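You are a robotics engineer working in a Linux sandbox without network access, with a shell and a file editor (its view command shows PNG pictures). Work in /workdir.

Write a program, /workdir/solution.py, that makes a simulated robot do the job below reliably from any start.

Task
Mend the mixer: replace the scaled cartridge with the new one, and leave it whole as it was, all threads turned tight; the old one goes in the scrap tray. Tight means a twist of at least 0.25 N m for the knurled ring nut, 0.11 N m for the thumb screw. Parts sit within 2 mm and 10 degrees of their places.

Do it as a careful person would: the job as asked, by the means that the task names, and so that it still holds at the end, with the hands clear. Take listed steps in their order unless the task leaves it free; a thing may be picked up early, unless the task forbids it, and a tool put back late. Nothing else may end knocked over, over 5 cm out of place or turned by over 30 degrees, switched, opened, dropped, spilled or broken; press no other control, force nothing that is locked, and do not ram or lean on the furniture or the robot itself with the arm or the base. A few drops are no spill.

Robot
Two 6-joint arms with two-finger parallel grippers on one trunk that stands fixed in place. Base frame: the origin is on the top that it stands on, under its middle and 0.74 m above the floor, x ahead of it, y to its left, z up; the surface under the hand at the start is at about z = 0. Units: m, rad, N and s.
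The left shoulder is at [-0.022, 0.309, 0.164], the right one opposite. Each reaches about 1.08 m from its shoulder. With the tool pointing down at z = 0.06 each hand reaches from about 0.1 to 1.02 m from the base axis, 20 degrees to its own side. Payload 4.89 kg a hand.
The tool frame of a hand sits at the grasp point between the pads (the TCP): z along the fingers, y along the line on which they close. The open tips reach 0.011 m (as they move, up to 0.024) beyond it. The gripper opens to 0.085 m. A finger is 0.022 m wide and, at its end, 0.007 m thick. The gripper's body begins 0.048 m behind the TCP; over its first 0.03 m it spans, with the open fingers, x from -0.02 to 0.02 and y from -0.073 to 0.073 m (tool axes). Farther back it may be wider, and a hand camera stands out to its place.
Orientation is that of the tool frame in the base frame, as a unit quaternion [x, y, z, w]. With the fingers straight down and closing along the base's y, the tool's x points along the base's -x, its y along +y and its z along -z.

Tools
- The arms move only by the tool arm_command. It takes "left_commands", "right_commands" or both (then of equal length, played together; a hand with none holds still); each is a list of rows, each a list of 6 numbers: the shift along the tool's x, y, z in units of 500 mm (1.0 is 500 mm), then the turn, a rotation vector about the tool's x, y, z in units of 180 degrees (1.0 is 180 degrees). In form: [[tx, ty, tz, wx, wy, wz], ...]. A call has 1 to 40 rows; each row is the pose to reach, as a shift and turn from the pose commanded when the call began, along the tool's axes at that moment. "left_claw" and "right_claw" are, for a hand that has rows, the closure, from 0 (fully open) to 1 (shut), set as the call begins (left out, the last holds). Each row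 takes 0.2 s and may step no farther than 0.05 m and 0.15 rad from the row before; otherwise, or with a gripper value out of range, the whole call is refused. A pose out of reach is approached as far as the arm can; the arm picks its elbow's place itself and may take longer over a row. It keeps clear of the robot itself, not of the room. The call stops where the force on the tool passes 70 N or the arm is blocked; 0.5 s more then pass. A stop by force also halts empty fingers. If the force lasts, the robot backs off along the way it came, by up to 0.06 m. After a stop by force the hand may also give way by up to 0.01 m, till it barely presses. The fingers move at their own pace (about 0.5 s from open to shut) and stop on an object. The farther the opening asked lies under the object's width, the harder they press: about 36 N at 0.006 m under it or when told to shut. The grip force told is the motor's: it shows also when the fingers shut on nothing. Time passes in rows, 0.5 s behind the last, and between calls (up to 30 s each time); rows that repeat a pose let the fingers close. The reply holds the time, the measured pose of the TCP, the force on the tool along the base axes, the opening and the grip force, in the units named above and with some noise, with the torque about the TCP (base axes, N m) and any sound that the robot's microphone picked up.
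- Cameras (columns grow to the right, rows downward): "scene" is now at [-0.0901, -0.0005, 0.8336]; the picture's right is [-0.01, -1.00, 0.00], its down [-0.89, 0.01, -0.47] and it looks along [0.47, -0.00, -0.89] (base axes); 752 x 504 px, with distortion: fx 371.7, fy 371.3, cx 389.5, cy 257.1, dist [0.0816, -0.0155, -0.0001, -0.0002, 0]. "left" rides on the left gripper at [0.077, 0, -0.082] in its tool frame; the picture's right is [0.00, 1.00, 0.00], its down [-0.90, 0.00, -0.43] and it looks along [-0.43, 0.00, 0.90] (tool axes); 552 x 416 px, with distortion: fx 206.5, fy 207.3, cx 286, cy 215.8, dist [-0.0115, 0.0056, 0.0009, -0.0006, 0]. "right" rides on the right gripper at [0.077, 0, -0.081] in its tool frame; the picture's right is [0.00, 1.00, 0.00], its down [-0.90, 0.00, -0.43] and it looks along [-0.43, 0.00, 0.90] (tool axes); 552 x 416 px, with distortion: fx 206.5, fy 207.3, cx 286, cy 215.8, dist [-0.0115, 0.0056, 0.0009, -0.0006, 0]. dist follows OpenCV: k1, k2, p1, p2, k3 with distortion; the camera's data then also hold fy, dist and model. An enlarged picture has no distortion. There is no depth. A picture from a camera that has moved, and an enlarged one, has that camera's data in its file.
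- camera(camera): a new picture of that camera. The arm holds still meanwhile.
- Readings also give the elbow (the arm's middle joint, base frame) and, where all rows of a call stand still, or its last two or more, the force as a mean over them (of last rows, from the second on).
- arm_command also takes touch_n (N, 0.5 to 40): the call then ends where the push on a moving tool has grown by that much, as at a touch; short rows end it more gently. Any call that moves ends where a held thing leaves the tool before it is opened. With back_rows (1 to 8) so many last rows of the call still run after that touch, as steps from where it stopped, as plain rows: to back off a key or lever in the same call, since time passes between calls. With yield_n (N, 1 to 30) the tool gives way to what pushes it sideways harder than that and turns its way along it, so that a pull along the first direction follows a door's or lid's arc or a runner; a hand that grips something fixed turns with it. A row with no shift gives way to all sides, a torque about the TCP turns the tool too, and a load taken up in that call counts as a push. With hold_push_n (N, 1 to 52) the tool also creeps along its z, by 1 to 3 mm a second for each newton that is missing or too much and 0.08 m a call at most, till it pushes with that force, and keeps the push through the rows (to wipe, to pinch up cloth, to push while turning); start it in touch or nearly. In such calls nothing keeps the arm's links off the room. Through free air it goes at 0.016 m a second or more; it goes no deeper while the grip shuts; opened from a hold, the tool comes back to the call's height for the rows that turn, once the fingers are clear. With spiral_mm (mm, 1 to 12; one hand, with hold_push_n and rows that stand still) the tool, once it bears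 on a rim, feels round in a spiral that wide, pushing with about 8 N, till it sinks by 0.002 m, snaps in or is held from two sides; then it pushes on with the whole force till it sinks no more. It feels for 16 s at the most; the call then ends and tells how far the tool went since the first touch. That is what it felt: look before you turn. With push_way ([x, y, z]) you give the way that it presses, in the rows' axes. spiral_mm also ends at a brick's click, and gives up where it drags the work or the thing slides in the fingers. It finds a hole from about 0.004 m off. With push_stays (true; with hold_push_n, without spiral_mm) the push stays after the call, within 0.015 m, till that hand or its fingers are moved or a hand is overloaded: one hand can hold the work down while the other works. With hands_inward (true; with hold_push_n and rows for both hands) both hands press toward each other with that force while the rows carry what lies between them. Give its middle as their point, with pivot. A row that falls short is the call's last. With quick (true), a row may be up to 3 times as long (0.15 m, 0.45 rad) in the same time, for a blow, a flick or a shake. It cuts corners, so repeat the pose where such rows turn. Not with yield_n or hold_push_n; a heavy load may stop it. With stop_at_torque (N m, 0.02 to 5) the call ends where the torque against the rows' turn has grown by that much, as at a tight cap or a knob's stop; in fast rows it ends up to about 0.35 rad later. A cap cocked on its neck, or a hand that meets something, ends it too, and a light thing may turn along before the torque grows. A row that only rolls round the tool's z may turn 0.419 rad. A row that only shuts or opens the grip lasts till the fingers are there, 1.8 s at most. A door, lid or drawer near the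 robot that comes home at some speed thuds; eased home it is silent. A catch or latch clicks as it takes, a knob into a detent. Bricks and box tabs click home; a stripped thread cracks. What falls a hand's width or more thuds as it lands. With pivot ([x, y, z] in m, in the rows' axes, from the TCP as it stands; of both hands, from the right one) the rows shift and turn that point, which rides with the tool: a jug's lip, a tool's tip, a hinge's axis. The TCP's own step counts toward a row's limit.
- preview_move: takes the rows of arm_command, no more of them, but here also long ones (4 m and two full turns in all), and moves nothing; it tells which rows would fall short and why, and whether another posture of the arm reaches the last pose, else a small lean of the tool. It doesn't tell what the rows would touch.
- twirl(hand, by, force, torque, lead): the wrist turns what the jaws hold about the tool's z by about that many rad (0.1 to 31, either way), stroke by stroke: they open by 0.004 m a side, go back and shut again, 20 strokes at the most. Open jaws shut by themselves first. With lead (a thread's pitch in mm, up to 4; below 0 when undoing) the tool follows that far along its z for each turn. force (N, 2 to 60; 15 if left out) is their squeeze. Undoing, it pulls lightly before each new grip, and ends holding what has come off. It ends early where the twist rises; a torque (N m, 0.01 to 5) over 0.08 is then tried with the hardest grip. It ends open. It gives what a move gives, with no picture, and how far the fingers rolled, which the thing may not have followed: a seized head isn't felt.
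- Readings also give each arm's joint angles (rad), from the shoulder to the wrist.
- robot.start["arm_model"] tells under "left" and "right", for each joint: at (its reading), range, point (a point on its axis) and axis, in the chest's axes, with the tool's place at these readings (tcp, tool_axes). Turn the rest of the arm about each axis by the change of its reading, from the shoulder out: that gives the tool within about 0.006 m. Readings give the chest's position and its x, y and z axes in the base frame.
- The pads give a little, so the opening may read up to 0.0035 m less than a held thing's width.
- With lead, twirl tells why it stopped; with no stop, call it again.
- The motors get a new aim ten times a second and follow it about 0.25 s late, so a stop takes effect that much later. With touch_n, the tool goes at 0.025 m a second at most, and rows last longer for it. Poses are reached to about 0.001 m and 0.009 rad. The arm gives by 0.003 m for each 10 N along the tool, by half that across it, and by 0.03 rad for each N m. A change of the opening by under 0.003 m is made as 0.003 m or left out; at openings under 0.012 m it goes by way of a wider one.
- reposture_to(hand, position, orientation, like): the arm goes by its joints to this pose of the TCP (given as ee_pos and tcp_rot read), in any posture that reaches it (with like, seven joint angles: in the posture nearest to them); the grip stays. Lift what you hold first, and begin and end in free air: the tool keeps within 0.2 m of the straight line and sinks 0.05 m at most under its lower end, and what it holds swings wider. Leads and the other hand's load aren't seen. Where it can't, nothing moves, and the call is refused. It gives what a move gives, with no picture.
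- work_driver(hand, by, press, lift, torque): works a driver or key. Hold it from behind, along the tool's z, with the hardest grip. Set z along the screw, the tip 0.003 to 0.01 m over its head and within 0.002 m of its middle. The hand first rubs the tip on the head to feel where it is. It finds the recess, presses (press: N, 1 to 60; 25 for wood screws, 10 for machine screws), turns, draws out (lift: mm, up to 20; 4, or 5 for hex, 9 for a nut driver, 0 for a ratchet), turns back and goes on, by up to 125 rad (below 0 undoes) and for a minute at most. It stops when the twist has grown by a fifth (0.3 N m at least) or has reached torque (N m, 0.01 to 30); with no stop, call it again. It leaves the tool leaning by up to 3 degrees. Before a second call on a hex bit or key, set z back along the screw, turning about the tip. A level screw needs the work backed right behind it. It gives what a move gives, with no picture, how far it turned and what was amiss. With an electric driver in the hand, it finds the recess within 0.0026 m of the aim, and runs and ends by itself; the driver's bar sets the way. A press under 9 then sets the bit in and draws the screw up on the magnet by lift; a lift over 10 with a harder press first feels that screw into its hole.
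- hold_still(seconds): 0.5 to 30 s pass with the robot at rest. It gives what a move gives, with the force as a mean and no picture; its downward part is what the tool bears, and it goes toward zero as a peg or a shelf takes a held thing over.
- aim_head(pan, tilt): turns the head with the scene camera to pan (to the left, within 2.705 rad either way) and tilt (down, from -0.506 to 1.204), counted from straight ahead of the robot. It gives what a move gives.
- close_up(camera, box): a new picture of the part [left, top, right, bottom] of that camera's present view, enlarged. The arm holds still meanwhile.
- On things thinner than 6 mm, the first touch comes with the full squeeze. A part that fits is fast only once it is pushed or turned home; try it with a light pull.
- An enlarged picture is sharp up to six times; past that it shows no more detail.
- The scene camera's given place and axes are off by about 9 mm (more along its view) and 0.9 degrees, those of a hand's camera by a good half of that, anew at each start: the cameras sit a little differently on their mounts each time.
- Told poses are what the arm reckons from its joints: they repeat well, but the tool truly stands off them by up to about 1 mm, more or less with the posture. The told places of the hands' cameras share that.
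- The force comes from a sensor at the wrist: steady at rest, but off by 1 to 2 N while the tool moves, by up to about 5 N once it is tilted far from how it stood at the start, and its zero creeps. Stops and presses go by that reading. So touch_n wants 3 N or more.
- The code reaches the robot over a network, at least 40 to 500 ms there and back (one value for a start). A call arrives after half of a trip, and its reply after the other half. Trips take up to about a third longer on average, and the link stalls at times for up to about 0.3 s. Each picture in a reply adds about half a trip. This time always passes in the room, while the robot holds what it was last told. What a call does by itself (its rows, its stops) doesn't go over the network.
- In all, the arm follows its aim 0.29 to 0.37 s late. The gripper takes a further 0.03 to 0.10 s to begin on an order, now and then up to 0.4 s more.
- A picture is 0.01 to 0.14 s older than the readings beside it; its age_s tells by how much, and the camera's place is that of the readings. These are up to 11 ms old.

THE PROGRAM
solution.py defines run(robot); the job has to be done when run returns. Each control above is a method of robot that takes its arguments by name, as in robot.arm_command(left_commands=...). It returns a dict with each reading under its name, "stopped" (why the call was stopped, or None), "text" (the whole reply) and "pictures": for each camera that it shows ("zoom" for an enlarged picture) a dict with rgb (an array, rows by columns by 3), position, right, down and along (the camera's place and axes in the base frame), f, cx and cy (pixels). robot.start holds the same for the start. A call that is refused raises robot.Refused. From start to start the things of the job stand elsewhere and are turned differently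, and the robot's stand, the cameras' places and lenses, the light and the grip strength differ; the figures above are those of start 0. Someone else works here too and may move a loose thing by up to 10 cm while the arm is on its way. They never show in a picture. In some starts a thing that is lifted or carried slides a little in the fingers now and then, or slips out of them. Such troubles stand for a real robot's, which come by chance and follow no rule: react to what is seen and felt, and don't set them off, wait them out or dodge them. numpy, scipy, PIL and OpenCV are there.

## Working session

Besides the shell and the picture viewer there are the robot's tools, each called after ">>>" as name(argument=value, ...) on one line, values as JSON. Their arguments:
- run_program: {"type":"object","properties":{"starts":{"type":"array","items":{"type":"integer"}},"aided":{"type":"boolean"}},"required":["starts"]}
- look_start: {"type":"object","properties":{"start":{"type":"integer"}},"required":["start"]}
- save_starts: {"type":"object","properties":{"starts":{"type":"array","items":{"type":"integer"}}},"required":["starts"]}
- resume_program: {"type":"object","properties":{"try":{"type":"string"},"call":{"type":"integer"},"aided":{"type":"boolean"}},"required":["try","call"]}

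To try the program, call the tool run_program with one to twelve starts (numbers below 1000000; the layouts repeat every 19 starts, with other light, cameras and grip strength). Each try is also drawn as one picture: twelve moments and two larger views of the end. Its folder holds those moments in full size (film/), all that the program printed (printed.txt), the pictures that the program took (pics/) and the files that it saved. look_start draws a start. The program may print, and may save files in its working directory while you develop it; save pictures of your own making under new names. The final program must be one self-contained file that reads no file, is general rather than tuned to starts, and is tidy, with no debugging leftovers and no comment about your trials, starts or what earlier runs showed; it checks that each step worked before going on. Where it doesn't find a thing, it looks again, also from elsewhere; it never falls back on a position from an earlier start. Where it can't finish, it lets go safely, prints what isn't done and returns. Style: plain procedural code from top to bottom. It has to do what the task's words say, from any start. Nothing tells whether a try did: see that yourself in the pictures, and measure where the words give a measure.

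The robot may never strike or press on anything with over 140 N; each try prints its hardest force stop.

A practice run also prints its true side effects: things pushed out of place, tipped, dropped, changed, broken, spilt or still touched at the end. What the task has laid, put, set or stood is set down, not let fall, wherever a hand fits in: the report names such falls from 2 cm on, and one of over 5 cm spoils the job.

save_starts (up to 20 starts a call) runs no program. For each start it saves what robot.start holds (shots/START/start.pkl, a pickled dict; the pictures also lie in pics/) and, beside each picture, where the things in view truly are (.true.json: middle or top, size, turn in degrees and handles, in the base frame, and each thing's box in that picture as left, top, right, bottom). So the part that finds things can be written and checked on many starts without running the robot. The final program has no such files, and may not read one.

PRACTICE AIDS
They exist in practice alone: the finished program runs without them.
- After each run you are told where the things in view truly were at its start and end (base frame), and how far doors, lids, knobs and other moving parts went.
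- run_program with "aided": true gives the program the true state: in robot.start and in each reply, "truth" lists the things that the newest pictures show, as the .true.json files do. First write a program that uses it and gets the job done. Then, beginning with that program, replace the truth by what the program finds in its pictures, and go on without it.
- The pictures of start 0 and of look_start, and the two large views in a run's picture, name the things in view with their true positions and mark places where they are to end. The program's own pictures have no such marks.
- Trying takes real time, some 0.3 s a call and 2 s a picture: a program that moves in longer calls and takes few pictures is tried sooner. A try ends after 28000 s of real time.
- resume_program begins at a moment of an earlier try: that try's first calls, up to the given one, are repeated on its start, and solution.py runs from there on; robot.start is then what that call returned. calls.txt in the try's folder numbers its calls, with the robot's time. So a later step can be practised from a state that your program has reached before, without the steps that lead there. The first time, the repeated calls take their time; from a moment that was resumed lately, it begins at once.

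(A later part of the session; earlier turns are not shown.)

```bash
cd /workdir; cat src/a_vision.py src/b_things.py
```

```text
"""Replaces the cartridge of a basin mixer.

Things are found by fitting their outlines to the edges in the pictures. The left hand takes off the lever, the shroud
and the ring nut, sets the old cartridge in the scrap tray, and builds the mixer up again round the new one; the right
hand helps where a part lies beyond the left one. A step that meets a setback is begun anew from what is then seen.
"""

import collections
import itertools
import math

import cv2
import numpy as np
from scipy.ndimage import map_coordinates
from scipy.spatial.distance import cdist
from scipy.spatial.transform import Rotation

UP = np.array([0.0, 0.0, 1.0])
FLIP = np.diag([-1.0, 1.0, -1.0, 1.0])

state = {}  # the robot, its last reading, its cameras' mounts and what it holds
where = {}  # the frames of the things that are not in a hand


class Setback(Exception):
    """A step did not work."""


# ---------------------------------------------------------------- frames

def frame(x=0.0, y=0.0, z=0.0, yaw=0.0, pitch=0.0, roll=0.0):
    T = np.eye(4)
    T[:3, :3] = Rotation.from_euler('ZYX', [yaw, pitch, roll]).as_matrix()
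    T[:3, 3] = x, y, z
    return T


def carry(T, points):
    return np.asarray(points, float) @ T[:3, :3].T + T[:3, 3]


def yaw_of(T):
    return math.atan2(-T[0, 1], T[1, 1])


def lean_of(T):
    """How far a tool leans from straight down, counted with its camera's side going up."""
    return math.atan2(T[2, 0], -T[2, 2])


def near(angle, to, period=2 * math.pi):
    """The equivalent of an angle that lies nearest to another."""
    return angle + period * round((to - angle) / period)


# ---------------------------------------------------------------- outlines
# An outline has one row for each edge point: place, tangent, and the normals of the two faces that meet there.

def circle(radius, z, face=1.0, count=48, side=1.0):
    a = (np.arange(count) + 0.5) * 2 * math.pi / count
    out = np.c_[np.cos(a), np.sin(a), 0 * a]
    return np.c_[radius * out + z * UP, np.cross(UP, out), side * out, np.tile(face * UP, (count, 1))]


def barrel(radius, low, high, count):
    """The lines along a cylinder's side, of which only those at its silhouette show."""
    turns, half = np.arange(20) * math.pi / 10, math.pi / 20
    return np.array([(radius * math.cos(a), radius * math.sin(a), z, 0, 0, 1,
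                      math.cos(a - half), math.sin(a - half), 0, math.cos(a + half), math.sin(a + half), 0)
                     for a in turns for z in low + (np.arange(count) + 0.5) / count * (high - low)])


def lines(points, z, gap, face=1.0, closed=True, trim=0.0):
    points = np.c_[points, np.full(len(points), z)]
    rows = []
    for a, b in list(zip(points, np.roll(points, -1, 0)))[:len(points) - (not closed)]:
        length = np.linalg.norm(b - a)
        along = (b - a) / length
        count = max(2, int((length - 2 * trim) / gap + 0.37))
        for s in trim + (np.arange(count) + 0.5) / count * (length - 2 * trim):
            rows.append(np.r_[a + s * along, along, np.cross(along, UP), face * UP])
    return np.array(rows)


def oblong(half_x, half_y, z, gap, face=1.0, trim=0.0):
    return lines([(half_x, -half_y), (half_x, half_y), (-half_x, half_y), (-half_x, -half_y)], z, gap, face, trim=trim)


def moved(T, outline):
    out = (outline.reshape(-1, 4, 3) @ T[:3, :3].T).reshape(-1, 12)
    out[:, :3] += T[:3, 3]
    return out


def facing(pic, outline):
    """Which edge points show: those that border a face turned to the camera, and on a smooth side those where it turns away."""
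    view, one, other = pic['position'] - outline[..., :3], outline[..., 6:9], outline[..., 9:12]
    first, second = (view * one).sum(-1) > 0, (view * other).sum(-1) > 0
    return np.where((one * other).sum(-1) > 0.5, first != second, first | second)


# ---------------------------------------------------------------- pictures

def camera_frame(pic):
    T = np.eye(4)
    T[:3] = np.c_[pic['right'], pic['down'], pic['along'], pic['position']]
    return T


def corrected(pic, fix):
    """The picture with its camera shifted and turned by fix, given along the camera's own axes."""
    T = camera_frame(pic)
    axes = T[:3, :3] @ Rotation.from_rotvec(fix[3:]).as_matrix()
    return dict(pic, position=T[:3, 3] + T[:3, :3] @ fix[:3], right=axes[:, 0], down=axes[:, 1], along=axes[:, 2])


def project(pic, points):
    d = np.asarray(points, float) - pic['position']
    depth = np.maximum(d @ pic['along'], 1e-3)
    x, y = d @ pic['right'] / depth, d @ pic['down'] / depth
    if 'dist' in pic:
        k1, k2, p1, p2, k3 = pic['dist']
        r2 = np.minimum(x * x + y * y, 4.0)
        gain = 1 + r2 * (k1 + r2 * (k2 + r2 * k3))
        x, y = x * gain + 2 * p1 * x * y + p2 * (r2 + 2 * x * x), y * gain + p1 * (r2 + 2 * y * y) + 2 * p2 * x * y
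    return np.stack([pic['cx'] + pic['f'] * x, pic['cy'] + pic.get('fy', pic['f']) * y], -1)


def pixel_size(pic, points):
    return np.maximum((np.asarray(points) - pic['position']) @ pic['along'], 1e-3) / pic['f']


def tones(pic, blur):
    """The picture's logarithm, so that edges count alike in light and in shade."""
    return cv2.GaussianBlur(np.log(pic['rgb'].astype(np.float32) + 25), (0, 0), blur)


def normals(pic, outline):
    pixels = project(pic, outline[..., :3])
    along = project(pic, outline[..., :3] + 1e-4 * outline[..., 3:6]) - pixels
    along /= np.linalg.norm(along, axis=-1, keepdims=True) + 1e-12
    return pixels, np.stack([along[..., 1], -along[..., 0]], -1)


def inside(pic, pixels, margin=2):
    rows, columns = pic['rgb'].shape[:2]
    return (pixels[..., 0] > margin) & (pixels[..., 0] < columns - 1 - margin) & (pixels[..., 1] > margin) & (pixels[..., 1] < rows - 1 - margin)


def pick_pixels(image, pixels):
    u = np.clip(np.rint(pixels[..., 0]), 0, image.shape[1] - 1).astype(int)
    v = np.clip(np.rint(pixels[..., 1]), 0, image.shape[0] - 1).astype(int)
    return image[v, u]


def edge_field(pic, spread):
    """Edge directions as doubled angles, of length near 1 on a clear edge, spread over so many pixels."""
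    image = tones(pic, max(0.7, 0.3 * spread))
    slope = cv2.Sobel(image, cv2.CV_32F, 1, 0) / 8 + 1j * cv2.Sobel(image, cv2.CV_32F, 0, 1) / 8
    power, doubled = (abs(slope) ** 2).sum(2), (slope ** 2).sum(2)
    doubled *= pic.get('marked', True) / (power + (0.045 / max(1.0, 0.4 * spread)) ** 2)
    return cv2.GaussianBlur(doubled.real, (0, 0), 0.5 * spread) + 1j * cv2.GaussianBlur(doubled.imag, (0, 0), 0.5 * spread)


def weights(pic, outline):
    """How much each edge point counts: less where the view crowds it together with others."""
    points, shown = outline[:, :3], facing(pic, outline)
    seen = project(pic, points) * pixel_size(pic, points.mean(0))
    in_space, in_view = (1 + np.exp(-cdist(at, at[shown], 'sqeuclidean') / 0.004 ** 2).sum(1) - shown for at in (points, seen))
    return np.minimum(in_space / in_view, 1)


def agreement(pic, field, outline):
    """How well each edge point agrees with the edge directions of a picture, and the way across it."""
    pixels, across = normals(pic, outline)
    return (pick_pixels(field, pixels) * (across[..., 0] - 1j * across[..., 1]) ** 2).real * inside(pic, pixels), across


def scores_of(pic, outline, poses, places, step):
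    """How well an outline matches in each of these poses (rows), shifted to each of these places (columns)."""
    places = np.c_[places, np.zeros(len(places))]
    field = edge_field(pic, max(1.0, step / np.median(pixel_size(pic, places + poses[0][:3, 3]))))
    scores = np.zeros((len(poses), len(places)))
    for i, T in enumerate(poses):
        edges = moved(T, outline)
        for first in range(0, len(places), 500):
            rows = np.repeat(edges[None], len(places[first:first + 500]), 0)
            rows[..., :3] += places[first:first + 500, None]
            counts = facing(pic, rows) * weights(pic, rows.mean(0))
            scores[i, first:first + 500] = (agreement(pic, field, rows)[0] * counts).sum(1) / np.maximum(counts.sum(1), 1)
    return scores


def sweep(pics, outline, poses, places, step, count=1, apart=0.02):
    """The best matches (score, frame), over all these pictures, of an outline in any of these poses and at any of these places."""
    scores, best = sum(scores_of(pic, outline, poses, places, step) for pic in pics) / len(pics), []
    for _ in range(count):
        i, j = np.unravel_index(np.argmax(scores), scores.shape)
        best.append((scores[i, j], frame(*places[j]) @ poses[i]))
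        scores[:, np.linalg.norm(places - places[j], axis=1) < apart] = -1
    return best


def likeness(pic, outline, T):
    """How well the picture's edges follow an outline in the frame T. Edges that all run one way count for little."""
    edges = moved(T, outline)
    agrees, across = agreement(pic, edge_field(pic, max(1.0, 0.0005 / pixel_size(pic, T[:3, 3]))), edges)
    counts = facing(pic, edges) * weights(pic, edges) + 1e-6
    if 'marked' in pic:
        counts *= 0.4 + 0.6 * pick_pixels(pic['marked'], project(pic, edges[:, :3]))
    ways = counts * (circle(1, 0, count=15)[:, :2] @ across.T) ** 2
    return min(counts @ agrees / counts.sum(), 1.6 * (ways @ agrees / ways.sum(1)).min())


def grid(middle, half, step):
    side = np.arange(-round(half / step), round(half / step) + 1) * step
    return np.stack(np.meshgrid(side, side), -1).reshape(-1, 2) + np.asarray(middle)[:2]


def search(pic, outline, z, places, step, yaws):
    """The best match (score, frame) of an upright outline: a rough sweep, then a fine one round its best few."""
    turns = (yaws[1] - yaws[0]) * np.linspace(-0.6, 0.6, 5) if len(yaws) > 1 else [0]
    rough = sweep([pic], outline[::2], [frame(z=z, yaw=yaw) for yaw in yaws], places, step, 5, 3 * step)
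    fine = [sweep([pic], outline, [frame(z=z, yaw=yaw_of(T) + turn) for turn in turns], grid(T[:2, 3], step, step / 3), step / 3)[0] for _, T in rough]
    return max(fine, key=lambda match: match[0])


def coloured(pic, colour):
    """Which pixels have a colour, told by comparing them with the table as that camera shows it."""
    r, g, b = ((cv2.GaussianBlur(pic['rgb'].astype(np.float32), (0, 0), 0.8) + 4) / pic['table']).transpose(2, 0, 1)
    return {'red': (r > 2 * g) & (r > 2 * b), 'reddish': r > 1.3 * g, 'blue': (b > 1.5 * r) & (b > 1.18 * g) & (b > 0.25),
            'brass': (r > 2.9 * b) & (g > 1.8 * b) & (r > 1.2 * g), 'table': (abs(b / r - 1) < 0.17) & (abs(g / r - 1) < 0.12) & (g > 0.55)}[colour]


def edges_near(pic, image, outline, reach):
    """For each edge point, the likeliest edge within reach across it: its pixel, the way across and its clearness."""
    pixels, across = normals(pic, outline)
    span = np.maximum(reach / pixel_size(pic, outline[:, :3]), 1.5)
    steps = np.linspace(-1.25, 1.25, 41)
    along = np.c_[-across[:, 1], across[:, 0]] * np.clip(0.0005 / pixel_size(pic, outline[:, :3]), 0.7, 3)[:, None]
    probes = pixels[:, None] + steps[None, :, None] * span[:, None, None] * across[:, None]
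    profile = sum(np.stack([map_coordinates(image[..., c], (probes + k * along[:, None])[..., ::-1].transpose(2, 0, 1), order=1, mode='nearest')
                            for c in range(3)], -1) for k in (-1, 0, 1)) / 3
    slope = np.linalg.norm(np.gradient(profile, axis=1), axis=-1) / (span[:, None] * (steps[1] - steps[0]))
    peak = (slope[:, 1:-1] >= slope[:, :-2]) & (slope[:, 1:-1] > slope[:, 2:])
    clear = slope ** 2 / (slope ** 2 + 0.04 ** 2)
    at = np.argmax(peak * (np.sqrt(slope) * clear * np.exp(-0.5 * (steps / 0.7) ** 2))[:, 1:-1], 1) + 1
    k = np.arange(len(at))
    a, b, c = slope[k, at - 1], slope[k, at], slope[k, at + 1]
    offset = (steps[at] + (steps[1] - steps[0]) * np.clip(0.5 * (a - c) / np.minimum(a - 2 * b + c, -1e-9), -0.5, 0.5)) * span
    return pixels + offset[:, None] * across, across, clear[k, at] * peak[k, at - 1] * inside(pic, pixels)


def fit(views, guess, leeway, reaches=(0.003, 0.002, 0.001, 0.0007)):
    """Fits the numbers q so that the outlines of views(q), a list of (picture, outline), lie on edges.

    Returns q and the share of the outlines that was found.
    """
    guess, leeway = np.asarray(guess, float), np.asarray(leeway, float)
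    images = [tones(pic, 1.0) for pic, _ in views(guess)]
    free, unit = np.zeros(len(guess)), np.eye(len(guess))

    def gaps(free):
        return np.concatenate([((project(pic, edges[shown, :3]) - pixels) * across).sum(1) * pixel_size(pic, edges[shown, :3])
                               for (pic, edges), (shown, pixels, across, _) in zip(views(guess + free * leeway), found)])

    for reach in reaches:
        found = []
        for (pic, edges), image in zip(views(guess + free * leeway), images):
            shown = facing(pic, edges) & inside(pic, project(pic, edges[:, :3]))
            found.append((shown, *edges_near(pic, image, edges[shown], reach)))
        clear, gap, step = np.concatenate([entry[3] for entry in found]), gaps(free), 0 * free
        slopes = np.stack([(gaps(free + 0.01 * way) - gap) / 0.01 for way in unit], 1)
        for _ in range(8):
            weighted = slopes.T * clear / (1 + ((gap + slopes @ step) / (0.4 * reach)) ** 2) / 0.0008 ** 2
            step = np.linalg.solve(weighted @ slopes + unit, -weighted @ gap - free)
        free = free + step
    last = views(guess + free * leeway)
    tolerance = max(0.0005, 0.7 * np.median(pixel_size(last[0][0], last[0][1][:, :3])))
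    return guess + free * leeway, (clear * (abs(gaps(free)) < tolerance)).sum() / sum(facing(*view).sum() for view in last)


def settled(pics, outline, T, leeway, reach):
    """The frame near T in which an outline lies best on the edges of these pictures."""
    q = fit(lambda q: [(pic, moved(T @ frame(*q), outline)) for pic in pics], [0] * 6, leeway, (reach, 0.0015, 0.001, 0.0007, 0.0005))[0]
    return T @ frame(*q)


# ---------------------------------------------------------------- the things of the job
# A thing's frame lies at its foot, on its axis, with x along the spout, the blade or the arrow.
# edges: its outline; blocks: boxes that hold it; seat: the height of its foot on the mixer;
# grasp: the height of the TCP over its foot; width and opening: the jaws on it and round it.

def block(x, y, z):
    return np.array([x, y, z], float).T


def column(half, low, high):
    return block((-half, half), (-half, half), (low, high))


def rim(half_x, half_y, width, height):
    return ([block((x, x + width), (-half_y, half_y), (0, height)) for x in (-half_x, half_x - width)]
            + [block((-half_x, half_x), (y, y + width), (0, height)) for y in (-half_y, half_y - width)])


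def tongue(start, end, half, z, gap, face=1.0):
    return lines([(start, -half), (end, -half), (end, half), (start, half)], z, gap, face, closed=False, trim=0.003)


RIVETS = [moved(frame(x, y), circle(0.0035, 0.0125, count=8)) for x in (-0.056, 0.056) for y in (-0.046, 0.046)]
CARTRIDGE = {
    'edges': np.vstack([oblong(0.00495, 0.00495, 0.0836, 0.0012, trim=0.0008), circle(0.0025, 0.084, count=8), circle(0.0127, 0.0617, count=32),
                        circle(0.0126, 0.05, -1, 32), circle(0.0171, 0.05, count=32), circle(0.0172, 0.014, -1, 32), circle(0.0172, 0.0065, -1, 32)]),
    'blocks': [column(0.0175, 0, 0.084)], 'turns': 1,
    'seat': 0.111, 'entry': 0.049, 'push': 15, 'grasp': 0.0775, 'width': 0.026, 'opening': 0.05}
BASE = {'blocks': [block((-x, x), (-y, y), (0, 0.25)) for x, y in ((0.078, 0.045), (0.064, 0.064), (0.045, 0.078))]}
THINGS = {
    'left base': BASE,
    'right base': BASE,
    'wall': {'blocks': [block((0, 0.5), (-2, 2), (0, 2))]},
    'trunk': {'blocks': [block((-0.1, 0.075), (-0.055, 0.055), (0, 0.1))]},
    'mixer': {
        'edges': np.vstack([oblong(0.07, 0.06, 0.01, 0.008, trim=0.004), *RIVETS, oblong(0.029, 0.029, 0.15, 0.008, trim=0.007),
                            tongue(0.034, 0.147, 0.0188, 0.1, 0.01)]),
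        'blocks': [block((-0.07, 0.07), (-0.06, 0.06), (0, 0.01)), column(0.03, 0, 0.15), column(0.021, 0.15, 0.16),
                   block((0, 0.149), (-0.021, 0.021), (0.075, 0.1))]},
    'leaflet': {
        'edges': moved(frame(-0.022, 0, 0.133, pitch=-1.055), oblong(0.1525, 0.21, 0, 0.02)),
        'blocks': [block((0.0125 * k - 0.097, 0.097), (-0.21, 0.21), (0, 0.0222 * (k + 1))) for k in range(12)]},
    'scrap tray': {
        'edges': oblong(0.075, 0.055, 0.032, 0.008, trim=0.006), 'blocks': rim(0.075, 0.055, 0.004, 0.032), 'turns': 36, 'colour': 'red'},
    'thumb screw': {
        'edges': circle(0.0103, 0.024, count=32),
        'blocks': [column(0.0105, 0.013, 0.024)], 'turns': 1,
        'seat': 0.187, 'entry': 0.013, 'push': 4, 'grasp': 0.0395, 'width': 0.0208, 'opening': 0.034,
        'pitch': 0.0008, 'thread': 0.0032, 'drag': 0.08, 'twists': (0.2, 0.16, 0.13)},
    'lever': {
        'edges': np.vstack([oblong(0.0252, 0.021, 0.025, 0.004, trim=0.006), tongue(0.026, 0.1055, 0.017, 0.0205, 0.005)]),
        'blocks': [block((-0.026, 0.026), (-0.022, 0.022), (0, 0.025)), column(0.0105, 0.025, 0.04),
                   block((0, 0.106), (-0.017, 0.017), (0.019, 0.025))],
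        'turns': 36, 'seat': 0.175, 'entry': 0.021, 'push': 10, 'grasp': 0.026, 'width': 0.044, 'opening': 0.064},
    'shroud': {
        'edges': np.vstack([circle(0.0281, 0.021), circle(0.0139, 0.021, count=32), circle(0.0285, 0, -1)]),
        'blocks': [column(0.029, 0, 0.021)], 'turns': 1,
        'seat': 0.15, 'entry': 0.015, 'push': 10, 'grasp': 0.0245, 'width': 0.058, 'opening': 0.076},
    'ring nut': {
        'edges': np.vstack([circle(0.0244, 0.013), circle(0.0136, 0.013, count=32), circle(0.0245, 0, -1)]),
        'blocks': [column(0.0255, 0, 0.013)], 'turns': 1, 'colour': 'brass',
        'seat': 0.152, 'entry': 0.013, 'push': 6, 'grasp': 0.0235, 'width': 0.0505, 'opening': 0.066,
        'pitch': 0.0015, 'thread': 0.0045, 'drag': 0.12, 'twists': (0.38, 0.33, 0.28)},
    'old cartridge': CARTRIDGE,
    'new cartridge': dict(CARTRIDGE, colour='blue')}


# A part that has fallen may lie in other ways. Each such lie is a thing of its own, with its frame under the point
# where it is pinched and y along the jaws. rest: the part's frame in that one; next: the lie that it is tipped into.

CARTRIDGE_SOLID = np.vstack([circle(0.0172, 0.0065, -1, 24), circle(0.0172, 0.014, 0, 24), circle(0.0171, 0.05, count=24),
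                             circle(0.0127, 0.0617, count=16), barrel(0.0172, 0.007, 0.049, 14), barrel(0.0127, 0.053, 0.061, 2),
                             barrel(0.006, 0.066, 0.083, 6)])
SOLIDS = {
    'old cartridge': CARTRIDGE_SOLID,
    'new cartridge': CARTRIDGE_SOLID,
    'ring nut': np.vstack([circle(0.0249, 0.013, count=32), circle(0.014, 0.013, 1, 24, 0), circle(0.025, 0, -1, 32), circle(0.0223, 0, -1, 48, 0),
                           circle(0.0141, 0.009, -1, 24, 0), barrel(0.0252, 0, 0.013, 4)]),
    'shroud': np.vstack([circle(0.0281, 0.021, count=40), circle(0.0139, 0.021, 1, 24, 0), circle(0.0285, 0, -1, 40),
                         circle(0.0265, 0, -1, 48, 0), circle(0.0139, 0.017, -1, 24, 0), barrel(0.0285, 0, 0.02, 6)]),
    'thumb screw': np.vstack([circle(0.0104, 0.024, count=24), circle(0.0104, 0.013, -1, 24),
                              barrel(0.0105, 0.0135, 0.0235, 6), barrel(0.0019, 0, 0.008, 6)]),
    'lever': np.vstack([oblong(0.0252, 0.021, 0.025, 0.004, trim=0.006), oblong(0.0256, 0.0215, 0, 0.004, -1, trim=0.006),
                        tongue(0.026, 0.1047, 0.0164, 0.0243, 0.005), tongue(0.03, 0.1047, 0.0164, 0.0194, 0.005, -1),
                        oblong(0.006, 0.006, 0, 0.001, -1, 0.0015)])}
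LIES = [  # part, lie, pitch, roll, pinched point, its height, width there, next lie
    ('old cartridge', 'lying', -90, 0, (0, 0, 0.035), 0.0172, 0.0345, None),
    ('new cartridge', 'lying', -90, 0, (0, 0, 0.035), 0.0172, 0.0345, ''),
    ('ring nut', 'on edge', -90, 0, (0, 0, 0.011), 0.025, 0.0505, ''),
    ('ring nut', 'upside down', 180, 0, (0, 0, 0.001), 0.012, 0.0505, 'on edge'),
    ('shroud', 'on edge', -90, 0, (0, 0, 0.013), 0.0287, 0.058, ''),
    ('shroud', 'upside down', 180, 0, (0, 0, 0.008), 0.013, 0.058, 'on edge'),
    ('thumb screw', 'lying', -59, 0, (0, 0, 0.024), 0.0145, 0.0208, ''),
    ('thumb screw', 'on edge', -90, 0, (0, 0, 0.024), 0.0104, 0.0208, ''),
    ('thumb screw', 'upside down', 180, 0, (0, 0, 0.013), 0.011, 0.0208, 'on edge'),
    ('lever', 'on end', -90, 0, (0.07, 0, 0.022), 0.0955, 0.0335, ''),
    ('lever', 'upside down', 180, 0, (0.008, 0, 0.0125), 0.0125, 0.044, 'on end'),
    ('lever', 'on its screw', 174, 0, (0.008, 0, 0.0125), 0.0235, 0.044, 'on end'),
    ('lever', 'on its left', 180, 90, (0.05, 0, 0.022), 0.0215, 0.006, 'on end'),
    ('lever', 'on its right', 180, -90, (0.05, 0, 0.022), 0.0215, 0.006, 'on end')]
PADS = 0.013  # from the TCP to the point of the pads about which the tool leans


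def corners(box):
    """Every combination of the x, y and z that a block lists."""
    return np.stack(np.meshgrid(*box.T), -1).reshape(-1, 3)


def add_lie(part, words, pitch, roll, pinch, height, width, following):
    rest = frame(z=height, pitch=math.radians(pitch), roll=math.radians(roll)) @ frame(*np.negative(pinch))
    edges = moved(rest, SOLIDS[part])
    boxes = [carry(rest, corners(box)) for box in THINGS[part]['blocks']]
    thing = THINGS[f'{part} {words}'] = {
        'part': part, 'rest': rest, 'edges': edges[np.maximum(edges[:, 8], edges[:, 11]) > -0.75],
        'blocks': [np.array([box.min(0), box.max(0)]) for box in boxes],
        'turns': 1 if words == 'upside down' and part != 'lever' else 36, 'grasp': height + PADS, 'width': width, 'opening': width + 0.02}
    if 'colour' in THINGS[part]:
        thing['colour'] = THINGS[part]['colour']
    if following is not None:
        thing['next'] = f'{part} {following}'.strip()


for entry in LIES:
    add_lie(*entry)


def note_askew(part, T):
    """Notes the frame T of a part that leans on something, as a lie made to measure."""
    pinch, width = ((0, 0, 0.015), 0.044) if part == 'lever' else next(entry[4::2] for entry in LIES if entry[0] == part)
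    (x, y, z), low = carry(T, pinch), carry(T, SOLIDS[part][:, :3])[:, 2].min()
    yaw, roll = math.atan2(-T[1, 2], -T[0, 2]), 0
    if part == 'lever':
        yaw = near(yaw_of(T), yaw, math.pi)
        roll = 180 * (math.cos(yaw - yaw_of(T)) < 0)
    add_lie(part, 'askew', roll - math.degrees(math.acos(T[2, 2])), roll, pinch, z - low, width, '' if part == 'lever' else None)
    where[part + ' askew'] = frame(x, y, low, yaw)


def lies(part):
    """The ways in which a part can come to rest when it falls on level ground."""
    unsteady = ('thumb screw', 'lever on end', part + ' askew')
    return [name for name, thing in THINGS.items() if thing.get('part', name) == part and name not in unsteady]


def lie_of(part):
    return next((name for name in where if THINGS[name].get('part', name) == part), None)


def middle_of(name):
    return carry(where[name], THINGS[name]['edges'][:, :3].mean(0))


def unhidden(pic, outline, T, blocks, grown=-0.0015):
    """The edge points that none of these blocks, given in the frame T, hides from the camera."""
    points, eye = carry(np.linalg.inv(T), outline[:, :3]), carry(np.linalg.inv(T), pic['position'])
    free = np.ones(len(points), bool)
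    for low, high in blocks:
        a, b = (low - grown - points) / (eye - points + 1e-9), (high + grown - points) / (eye - points + 1e-9)
        enter, leave = np.minimum(a, b).max(1), np.maximum(a, b).min(1)
        free &= (enter > leave) | (enter < 0) | (enter > 1)
    return free


def unexplained(pic, grown):
    """Which pixels show none of the things whose places are known, save the top of the mixer's plate."""
    rows, columns = pic['rgb'].shape[:2]
    pixels = np.stack(np.meshgrid(np.arange(1.0, columns, 3), np.arange(1.0, rows, 3)), -1)
    lens = np.array([[pic['f'], 0, pic['cx']], [0, pic.get('fy', pic['f']), pic['cy']], [0, 0, 1]])
    slopes = cv2.undistortPoints(pixels.reshape(-1, 1, 2), lens, np.array(pic.get('dist', np.zeros(5))))[:, 0]
    rays = np.insert(slopes, 2, 1, 1) @ camera_frame(pic)[:3, :3].T
    ends = pic['position'] + rays * (pic['position'][2] + 0.05) / np.maximum(-rays[:, 2:], 0.05)
    free = np.all([unhidden(pic, ends, where[name], THINGS[name]['blocks'][name == 'mixer':], grown) for name in where], 0)
    free &= unhidden(pic, ends, where['mixer'], rim(0.07, 0.06, 0.002, 0.01), grown / 2)
    return cv2.resize(free.reshape(pixels.shape[:2]).astype(np.uint8), (columns, rows)) > 0


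def room(balls, without=(), floor=0.0):
    """The least gap between any of these balls (x, y, z, radius) and the things that stand higher than floor."""
    gaps = [1.0]
    for name in where.keys() - set(without):
        centres = carry(np.linalg.inv(where[name]), balls[:, :3])
        for low, high in THINGS[name]['blocks']:
            if where[name][2, 3] + high[2] > floor:
                gaps.append((np.linalg.norm(np.maximum(np.maximum(low - centres, centres - high), 0), axis=1) - balls[:, 3]).min())
    return min(gaps)


def ground(place):
    """The height that a part rests at: on the table, in the tray, or partly or wholly on the mixer's plate."""
    beside_plate = np.linalg.norm(np.maximum(abs(carry(np.linalg.inv(where['mixer']), (*place[:2], 0))[:2]) - (0.07, 0.06), 0))
    return 0.004 if in_tray(place) else 0.01 * max(1 - beside_plate / 0.03, 0)


def in_tray(place):
    return 'scrap tray' in where and all(abs(carry(np.linalg.inv(where['scrap tray']), (*place[:2], 0))[:2]) < (0.066, 0.046))


def hull(name, T):
    """Points, as balls of no size, that cover a part in the frame T."""
    points = np.vstack([corners(np.linspace(low, high, 4)) for low, high in THINGS[name]['blocks']])
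    return np.c_[carry(T, points), np.zeros(len(points))]


def seat(name):
    return where['mixer'] @ frame(z=THINGS[name]['seat'])


def on_mixer(name):
    return name in where and where[name][2, 3] > 0.07
```

```bash
cd /workdir; cat src/c_motion.py
```

```text
# ---------------------------------------------------------------- the arms
# A stand is a tool pose about an arm's base, with the jaws level: heading, reach, height, yaw and lean.

SIDE = {'left': 1.0, 'right': -1.0}
OTHER = {'left': 'right', 'right': 'left'}
OFFSET = 0.1345  # how far the tool passes beside the arm's first axis
WRIST = (0.0, 0.0, -0.242)  # in the tool frame
PARKED = {'left': (-1.57, 0.15, 0.6, -1.57, 0), 'right': (1.57, 0.15, 0.6, 1.57, 0)}
OUTWARD = {'left': (1.57, 0.25, 0.68, 1.57, 0), 'right': (-1.57, 0.25, 0.68, -1.57, 0)}  # parked so as to leave room behind the base
POST = (-0.08, 0.0)  # the post that carries the head
HIGHER, TURNED = np.eye(5)[2:4]
STILL = [0.0] * 6
STROKE = 5.6


def call(control, **arguments):
    reply = getattr(state['robot'], control)(**arguments)
    if 'left_ee_pos' in reply:
        state['reading'] = reply
    return reply


def read(hand, what):
    return np.array(state['reading'][f'{hand}_{what}'], float)


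def tool(hand):
    T = frame(*read(hand, 'ee_pos'))
    T[:3, :3] = Rotation.from_quat(read(hand, 'tcp_rot')).as_matrix()
    return T


def stand_at(hand, place, yaw=None, lean=0.0):
    away = np.asarray(place[:2]) - state['bases'][hand]
    radius = max(np.linalg.norm(away), OFFSET)
    heading = math.atan2(away[1], away[0]) + SIDE[hand] * math.asin(OFFSET / radius)
    return np.array([heading, math.sqrt(radius ** 2 - OFFSET ** 2), place[2], heading if yaw is None else near(yaw, heading), lean])


def stand_of(hand, T):
    return stand_at(hand, T[:3, 3], yaw_of(T), lean_of(T))


def stand_now(hand):
    stand, joints = stand_of(hand, tool(hand)), read(hand, 'joint angles')
    stand[3] = near(stand[3], SIDE[hand] * (joints[6] - joints[0]))
    return stand


def stand_frame(hand, stand):
    heading, reach, z, yaw, lean = stand
    return frame(*state['bases'][hand], z, heading) @ frame(reach, -SIDE[hand] * OFFSET, 0, yaw - heading, lean) @ FLIP


def shoulder_ball(hand, T):
    """A ball that covers the shoulder, which swings round the arm's base, with the tool at T."""
    heading = stand_at(hand, carry(T, WRIST))[0]
    return np.r_[carry(frame(*state['bases'][hand], 0, heading), (0, -SIDE[hand] * OFFSET, 0.164)), 0.085]


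def arm_balls(hand, T, opening):
    """Balls that cover the fingers (the first ten), the gripper, its camera, the wrist and the forearm's end, with the tool at T."""
    half = opening / 2
    finger = [(-0.006, half + 0.0035, 0.014, 0.006), (0.006, half + 0.0035, 0.014, 0.006), (0, half + 0.006, -0.006, 0.013),
              (0, half + 0.014, -0.032, 0.018), (0, min(half + 0.04, 0.05), -0.064, 0.024)]
    fingers = [(x, side * y, z, radius) for side in (-1, 1) for x, y, z, radius in finger]
    gripper = np.array(fingers + [(0, 0, -0.09, 0.04), (0, 0, -0.14, 0.045), (0, 0, -0.2, 0.045), (0.077, 0, -0.09, 0.035), (*WRIST, 0.05)])
    wrist = np.array([(0, 0, 0, 0.05), (0, 0.07, 0, 0.05), (0, 0.14, 0, 0.05), (-0.1, 0.13, 0.03, 0.05), (-0.2, 0.13, 0.06, 0.055)])
    centre = carry(T, WRIST)
    plane = frame(yaw=stand_at(hand, centre)[0])
    back = np.cross(plane[:3, 1], T[:3, 2])
    joint = frame(*(centre + 0.1 * back / np.linalg.norm(back))) @ plane
    return np.r_[np.c_[carry(T, gripper[:, :3]), gripper[:, 3]], np.c_[carry(joint, wrist[:, :3] * (1, SIDE[hand], 1)), wrist[:, 3]]]


def arm_room(hand, T, opening, without=(), floor=0.0):
    """The least gap round the arm with the tool at T, or -1 where the wrist's turn is used up or more than the fingers is at the table."""
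    balls, stand = arm_balls(hand, T, opening), stand_of(hand, T)
    if abs(stand[3] - stand[0]) > 2.85 or (balls[10:, 2] - balls[10:, 3]).min() < floor + 0.005:
        return -1.0
    return room(balls, [hand + ' base', *without], floor)


def order(hand, rows, opening=None, **options):
    """One arm command. Raises a Setback where the arm runs into something or loses what it holds."""
    options[hand + '_commands'] = [[float(value) for value in row] for row in rows]
    if opening is not None:
        options[hand + '_claw'] = 1 - opening / 0.085
    stopped = call('arm_command', **options)['stopped'] or ''
    if state['held'] and state['held']['hand'] == hand and not holds(hand, state['held']['name']):
        name, state['held'] = state['held']['name'], None
        state['lost'][THINGS[name].get('part', name)] = read(hand, 'ee_pos')
        raise Setback(f'the {name} slipped out of the fingers')
    if stopped and 'asked' not in stopped and 'left the tool' not in stopped and 'spiral_mm' not in options:
        raise Setback(stopped)
    return bool(stopped)


def holds(hand, name):
    return -0.004 < read(hand, 'width') - THINGS[name]['width'] < 0.003


def jaws(hand, opening):
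    order(hand, [STILL] * 2, opening)


def rows_to(hand, frames):
    """The rows that lead through these frames, with turns that run on past half a circle."""
    rows, last = [], np.array([0, 0, 0, 1.0])
    for T in np.linalg.inv(tool(hand)) @ np.array(frames):
        turn = Rotation.from_matrix(T[:3, :3]).as_quat()
        last = turn if turn @ last > 0 else -turn
        sine = np.linalg.norm(last[:3]) + 1e-12
        rows.append(np.r_[T[:3, 3] / 0.5, last[:3] / sine * 2 * math.atan2(sine, last[3]) / math.pi])
    return np.array(rows)


def play(hand, frames, opening=None, **options):
    """Leads the tool through these frames. Tells whether a touch ended it."""
    while frames:
        rows = rows_to(hand, frames[:40])
        count = 1 + np.argmax(np.r_[np.linalg.norm(rows[:-1, 3:], axis=1) > 0.94, True])
        if order(hand, rows[:count], opening, **options):
            return True
        frames = frames[count:]
    return False


def straight(start, end, step):
    shift, turn = end[:3, 3] - start[:3, 3], Rotation.from_matrix(end[:3, :3] @ start[:3, :3].T).as_rotvec()
    count = max(1, math.ceil(np.linalg.norm(shift) / step), math.ceil(np.linalg.norm(turn) / 0.12))
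    frames = [frame(*(start[:3, 3] + shift * k / count)) for k in range(1, count + 1)]
    for k, T in enumerate(frames, 1):
        T[:3, :3] = Rotation.from_rotvec(turn * k / count).as_matrix() @ start[:3, :3]
    return frames


def upright(hand, stand):
    """The stand in which the tool hangs straight down from where its body is."""
    return np.r_[stand_at(hand, carry(stand_frame(hand, stand), (0, 0, -0.1)))[:2], stand[2:4], 0]


def stands_between(hand, start, end, direct):
    """Stands, a row apart, that lead round the arm's base and round the head's post, with the tool upright on the way."""
    shares = np.linspace(0, 1, 25)[:, None]
    first, last = (start, end) if direct else (upright(hand, start), upright(hand, end))
    for bulge in np.arange(0, 1, 0.1):
        swing = SIDE[hand] * bulge * np.sin(math.pi * shares) * (1, 0, 0, 1, 0)
        stands = np.vstack([start, first + shares * (last - first) + swing, end])
        places = np.array([stand_frame(hand, stand)[:2, 3] for stand in stands])
        gaps = np.linalg.norm(places - POST, axis=1)
        if gaps.min() > min(0.2, gaps[0], gaps[-1]) - 0.01:
            break
    steps = np.maximum(np.linalg.norm(np.diff(places, axis=0), axis=1) / 0.034, abs(np.diff(stands[:, 3:], axis=0)).sum(1) / 0.135)
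    rows = np.cumsum(np.r_[0, steps + 1e-6])
    return np.stack([np.interp(np.linspace(0, rows[-1], 1 + math.ceil(rows[-1])), rows, values) for values in stands.T], 1)


def route(hand, end, opening):
    """The frames that lead to a stand, up over whatever is on the way and down again."""
    start, held = stand_now(hand), state['held']
    load = held if held and held['hand'] == hand else None
    ends = np.array([read(hand, 'ee_pos')[:2], stand_frame(hand, end)[:2, 3]])
    direct = max(abs(start[4]), abs(end[4])) < 0.15 or abs(end - start)[[0, 1, 3, 4]].max() < 0.25
    short = direct and math.dist(*ends) < 0.03
    stands, needed = stands_between(hand, start, end, direct), []
    for stand in stands:
        T = stand_frame(hand, stand * (1 - HIGHER))
        balls = np.vstack([arm_balls(hand, T, max(read(hand, 'width'), opening or 0))] + ([hull(load['name'], T @ load['grasp'])] if load else []))
        z = min(start[2], end[2]) if short else 0.11 - (balls[:, 2] - balls[:, 3]).min()
        margin = 0.004 if short else min(0.02 + 0.3 * np.linalg.norm(ends - T[:2, 3], axis=1).min(), 0.045)
        while z < 0.61 and room(balls + (0, 0, z, 0), [hand + ' base', 'wall']) < margin:
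            z += 0.006
        if z > 0.61 or room(np.vstack([balls + (0, 0, z, 0), shoulder_ball(hand, T)]), [hand + ' base']) < 0:
            raise Setback(f'something stands in the way of the {hand} arm')
        needed.append(z)
    needed = np.r_[start[2], np.maximum(needed[:-1], needed[1:]), end[2]]
    needed = np.maximum(needed[:-1], needed[1:])
    heights = np.minimum(np.maximum.accumulate(needed), np.maximum.accumulate(needed[::-1])[::-1])
    stands[:, 2] = (heights - 0.024 * np.abs(np.arange(len(stands))[:, None] - np.arange(len(stands)))).max(1)
    frames = [stand_frame(hand, stand) for stand in stands]
    return straight(tool(hand), frames[0], 0.04) + frames[1:] + straight(frames[-1], stand_frame(hand, end), 0.04)


def go(hand, end, opening=None):
    frames = route(hand, np.array(end, float), opening)
    goal = frames[-1]
    play(hand, frames + [goal] * 2, opening)
    if np.linalg.norm(read(hand, 'ee_pos') - goal[:3, 3]) > 0.003:
        play(hand, straight(tool(hand), goal, 0.02) + [goal] * 2)
    if np.linalg.norm(read(hand, 'ee_pos') - goal[:3, 3]) > 0.005:
        raise Setback(f'the {hand} hand cannot reach where it should go')


def parked(hand, stands):
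    return abs(stand_now(hand) - stands[hand]).max() < 0.05


def make_way(hand):
    other = OTHER[hand]
    if not parked(other, PARKED) and not parked(other, OUTWARD):
        go(other, PARKED[other])


def travel(hand, end, opening=None):
    """Goes to a stand, once the other arm is out of the way."""
    make_way(hand)
    go(hand, end, opening)


def park():
    for hand in sorted(SIDE, key=lambda hand: parked(hand, OUTWARD)):
        if not parked(hand, PARKED):
            go(hand, PARKED[hand])
        if not state['held'] and read(hand, 'width') < 0.08:
            jaws(hand, 0.085)


def in_reach(hand, end, opening):
    """Tells whether the hand can go to a stand from a little over it."""
    make_way(hand)
    try:
        rows = rows_to(hand, route(hand, end + 0.045 * HIGHER, opening) + [stand_frame(hand, end)])
    except Setback:
        return False
    return 'every row is in reach' in call('preview_move', **{hand + '_commands': rows[::-1 - len(rows) // 40][::-1].tolist()})['text']


def lower(hand, goal, gentle=0.0, beyond=0.0):
    """Feels its way down to the frame goal, slowly over the last part. Returns how far over it the tool ended."""
    start = tool(hand)
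    height = start[2, 3] - goal[2, 3]
    top, slow, end = frame(z=max(height - 0.004, gentle)) @ goal, frame(z=gentle) @ goal, frame(z=-beyond) @ goal
    frames = straight(start, top, 0.004) + straight(top, slow, 0.005) + straight(slow, end, 0.0015)
    play(hand, frames, touch_n=4)
    return read(hand, 'ee_pos')[2] - goal[2, 3]


def rows_for(rise, roll, count):
    return [[0, 0, -rise * k / count / 0.5, 0, 0, roll * k / count / math.pi] for k in range(1, count + 1)]


def lift(hand, height, opening=None):
    order(hand, rows_to(hand, straight(tool(hand), frame(z=height) @ tool(hand), 0.0125)), opening)


def bring_to_centre(hand):
    """Shuts the jaws on a part of the mixer, and lets the hand follow its pull until it bears no more sideways."""
    before = tool(hand)
    jaws(hand, 0)
    pull = (np.linalg.inv(before) @ tool(hand))[1, 3]
    if abs(pull) > 0.0006:
        order(hand, [[0, pull / 0.5, 0, 0, 0, 0]] * 2)
```

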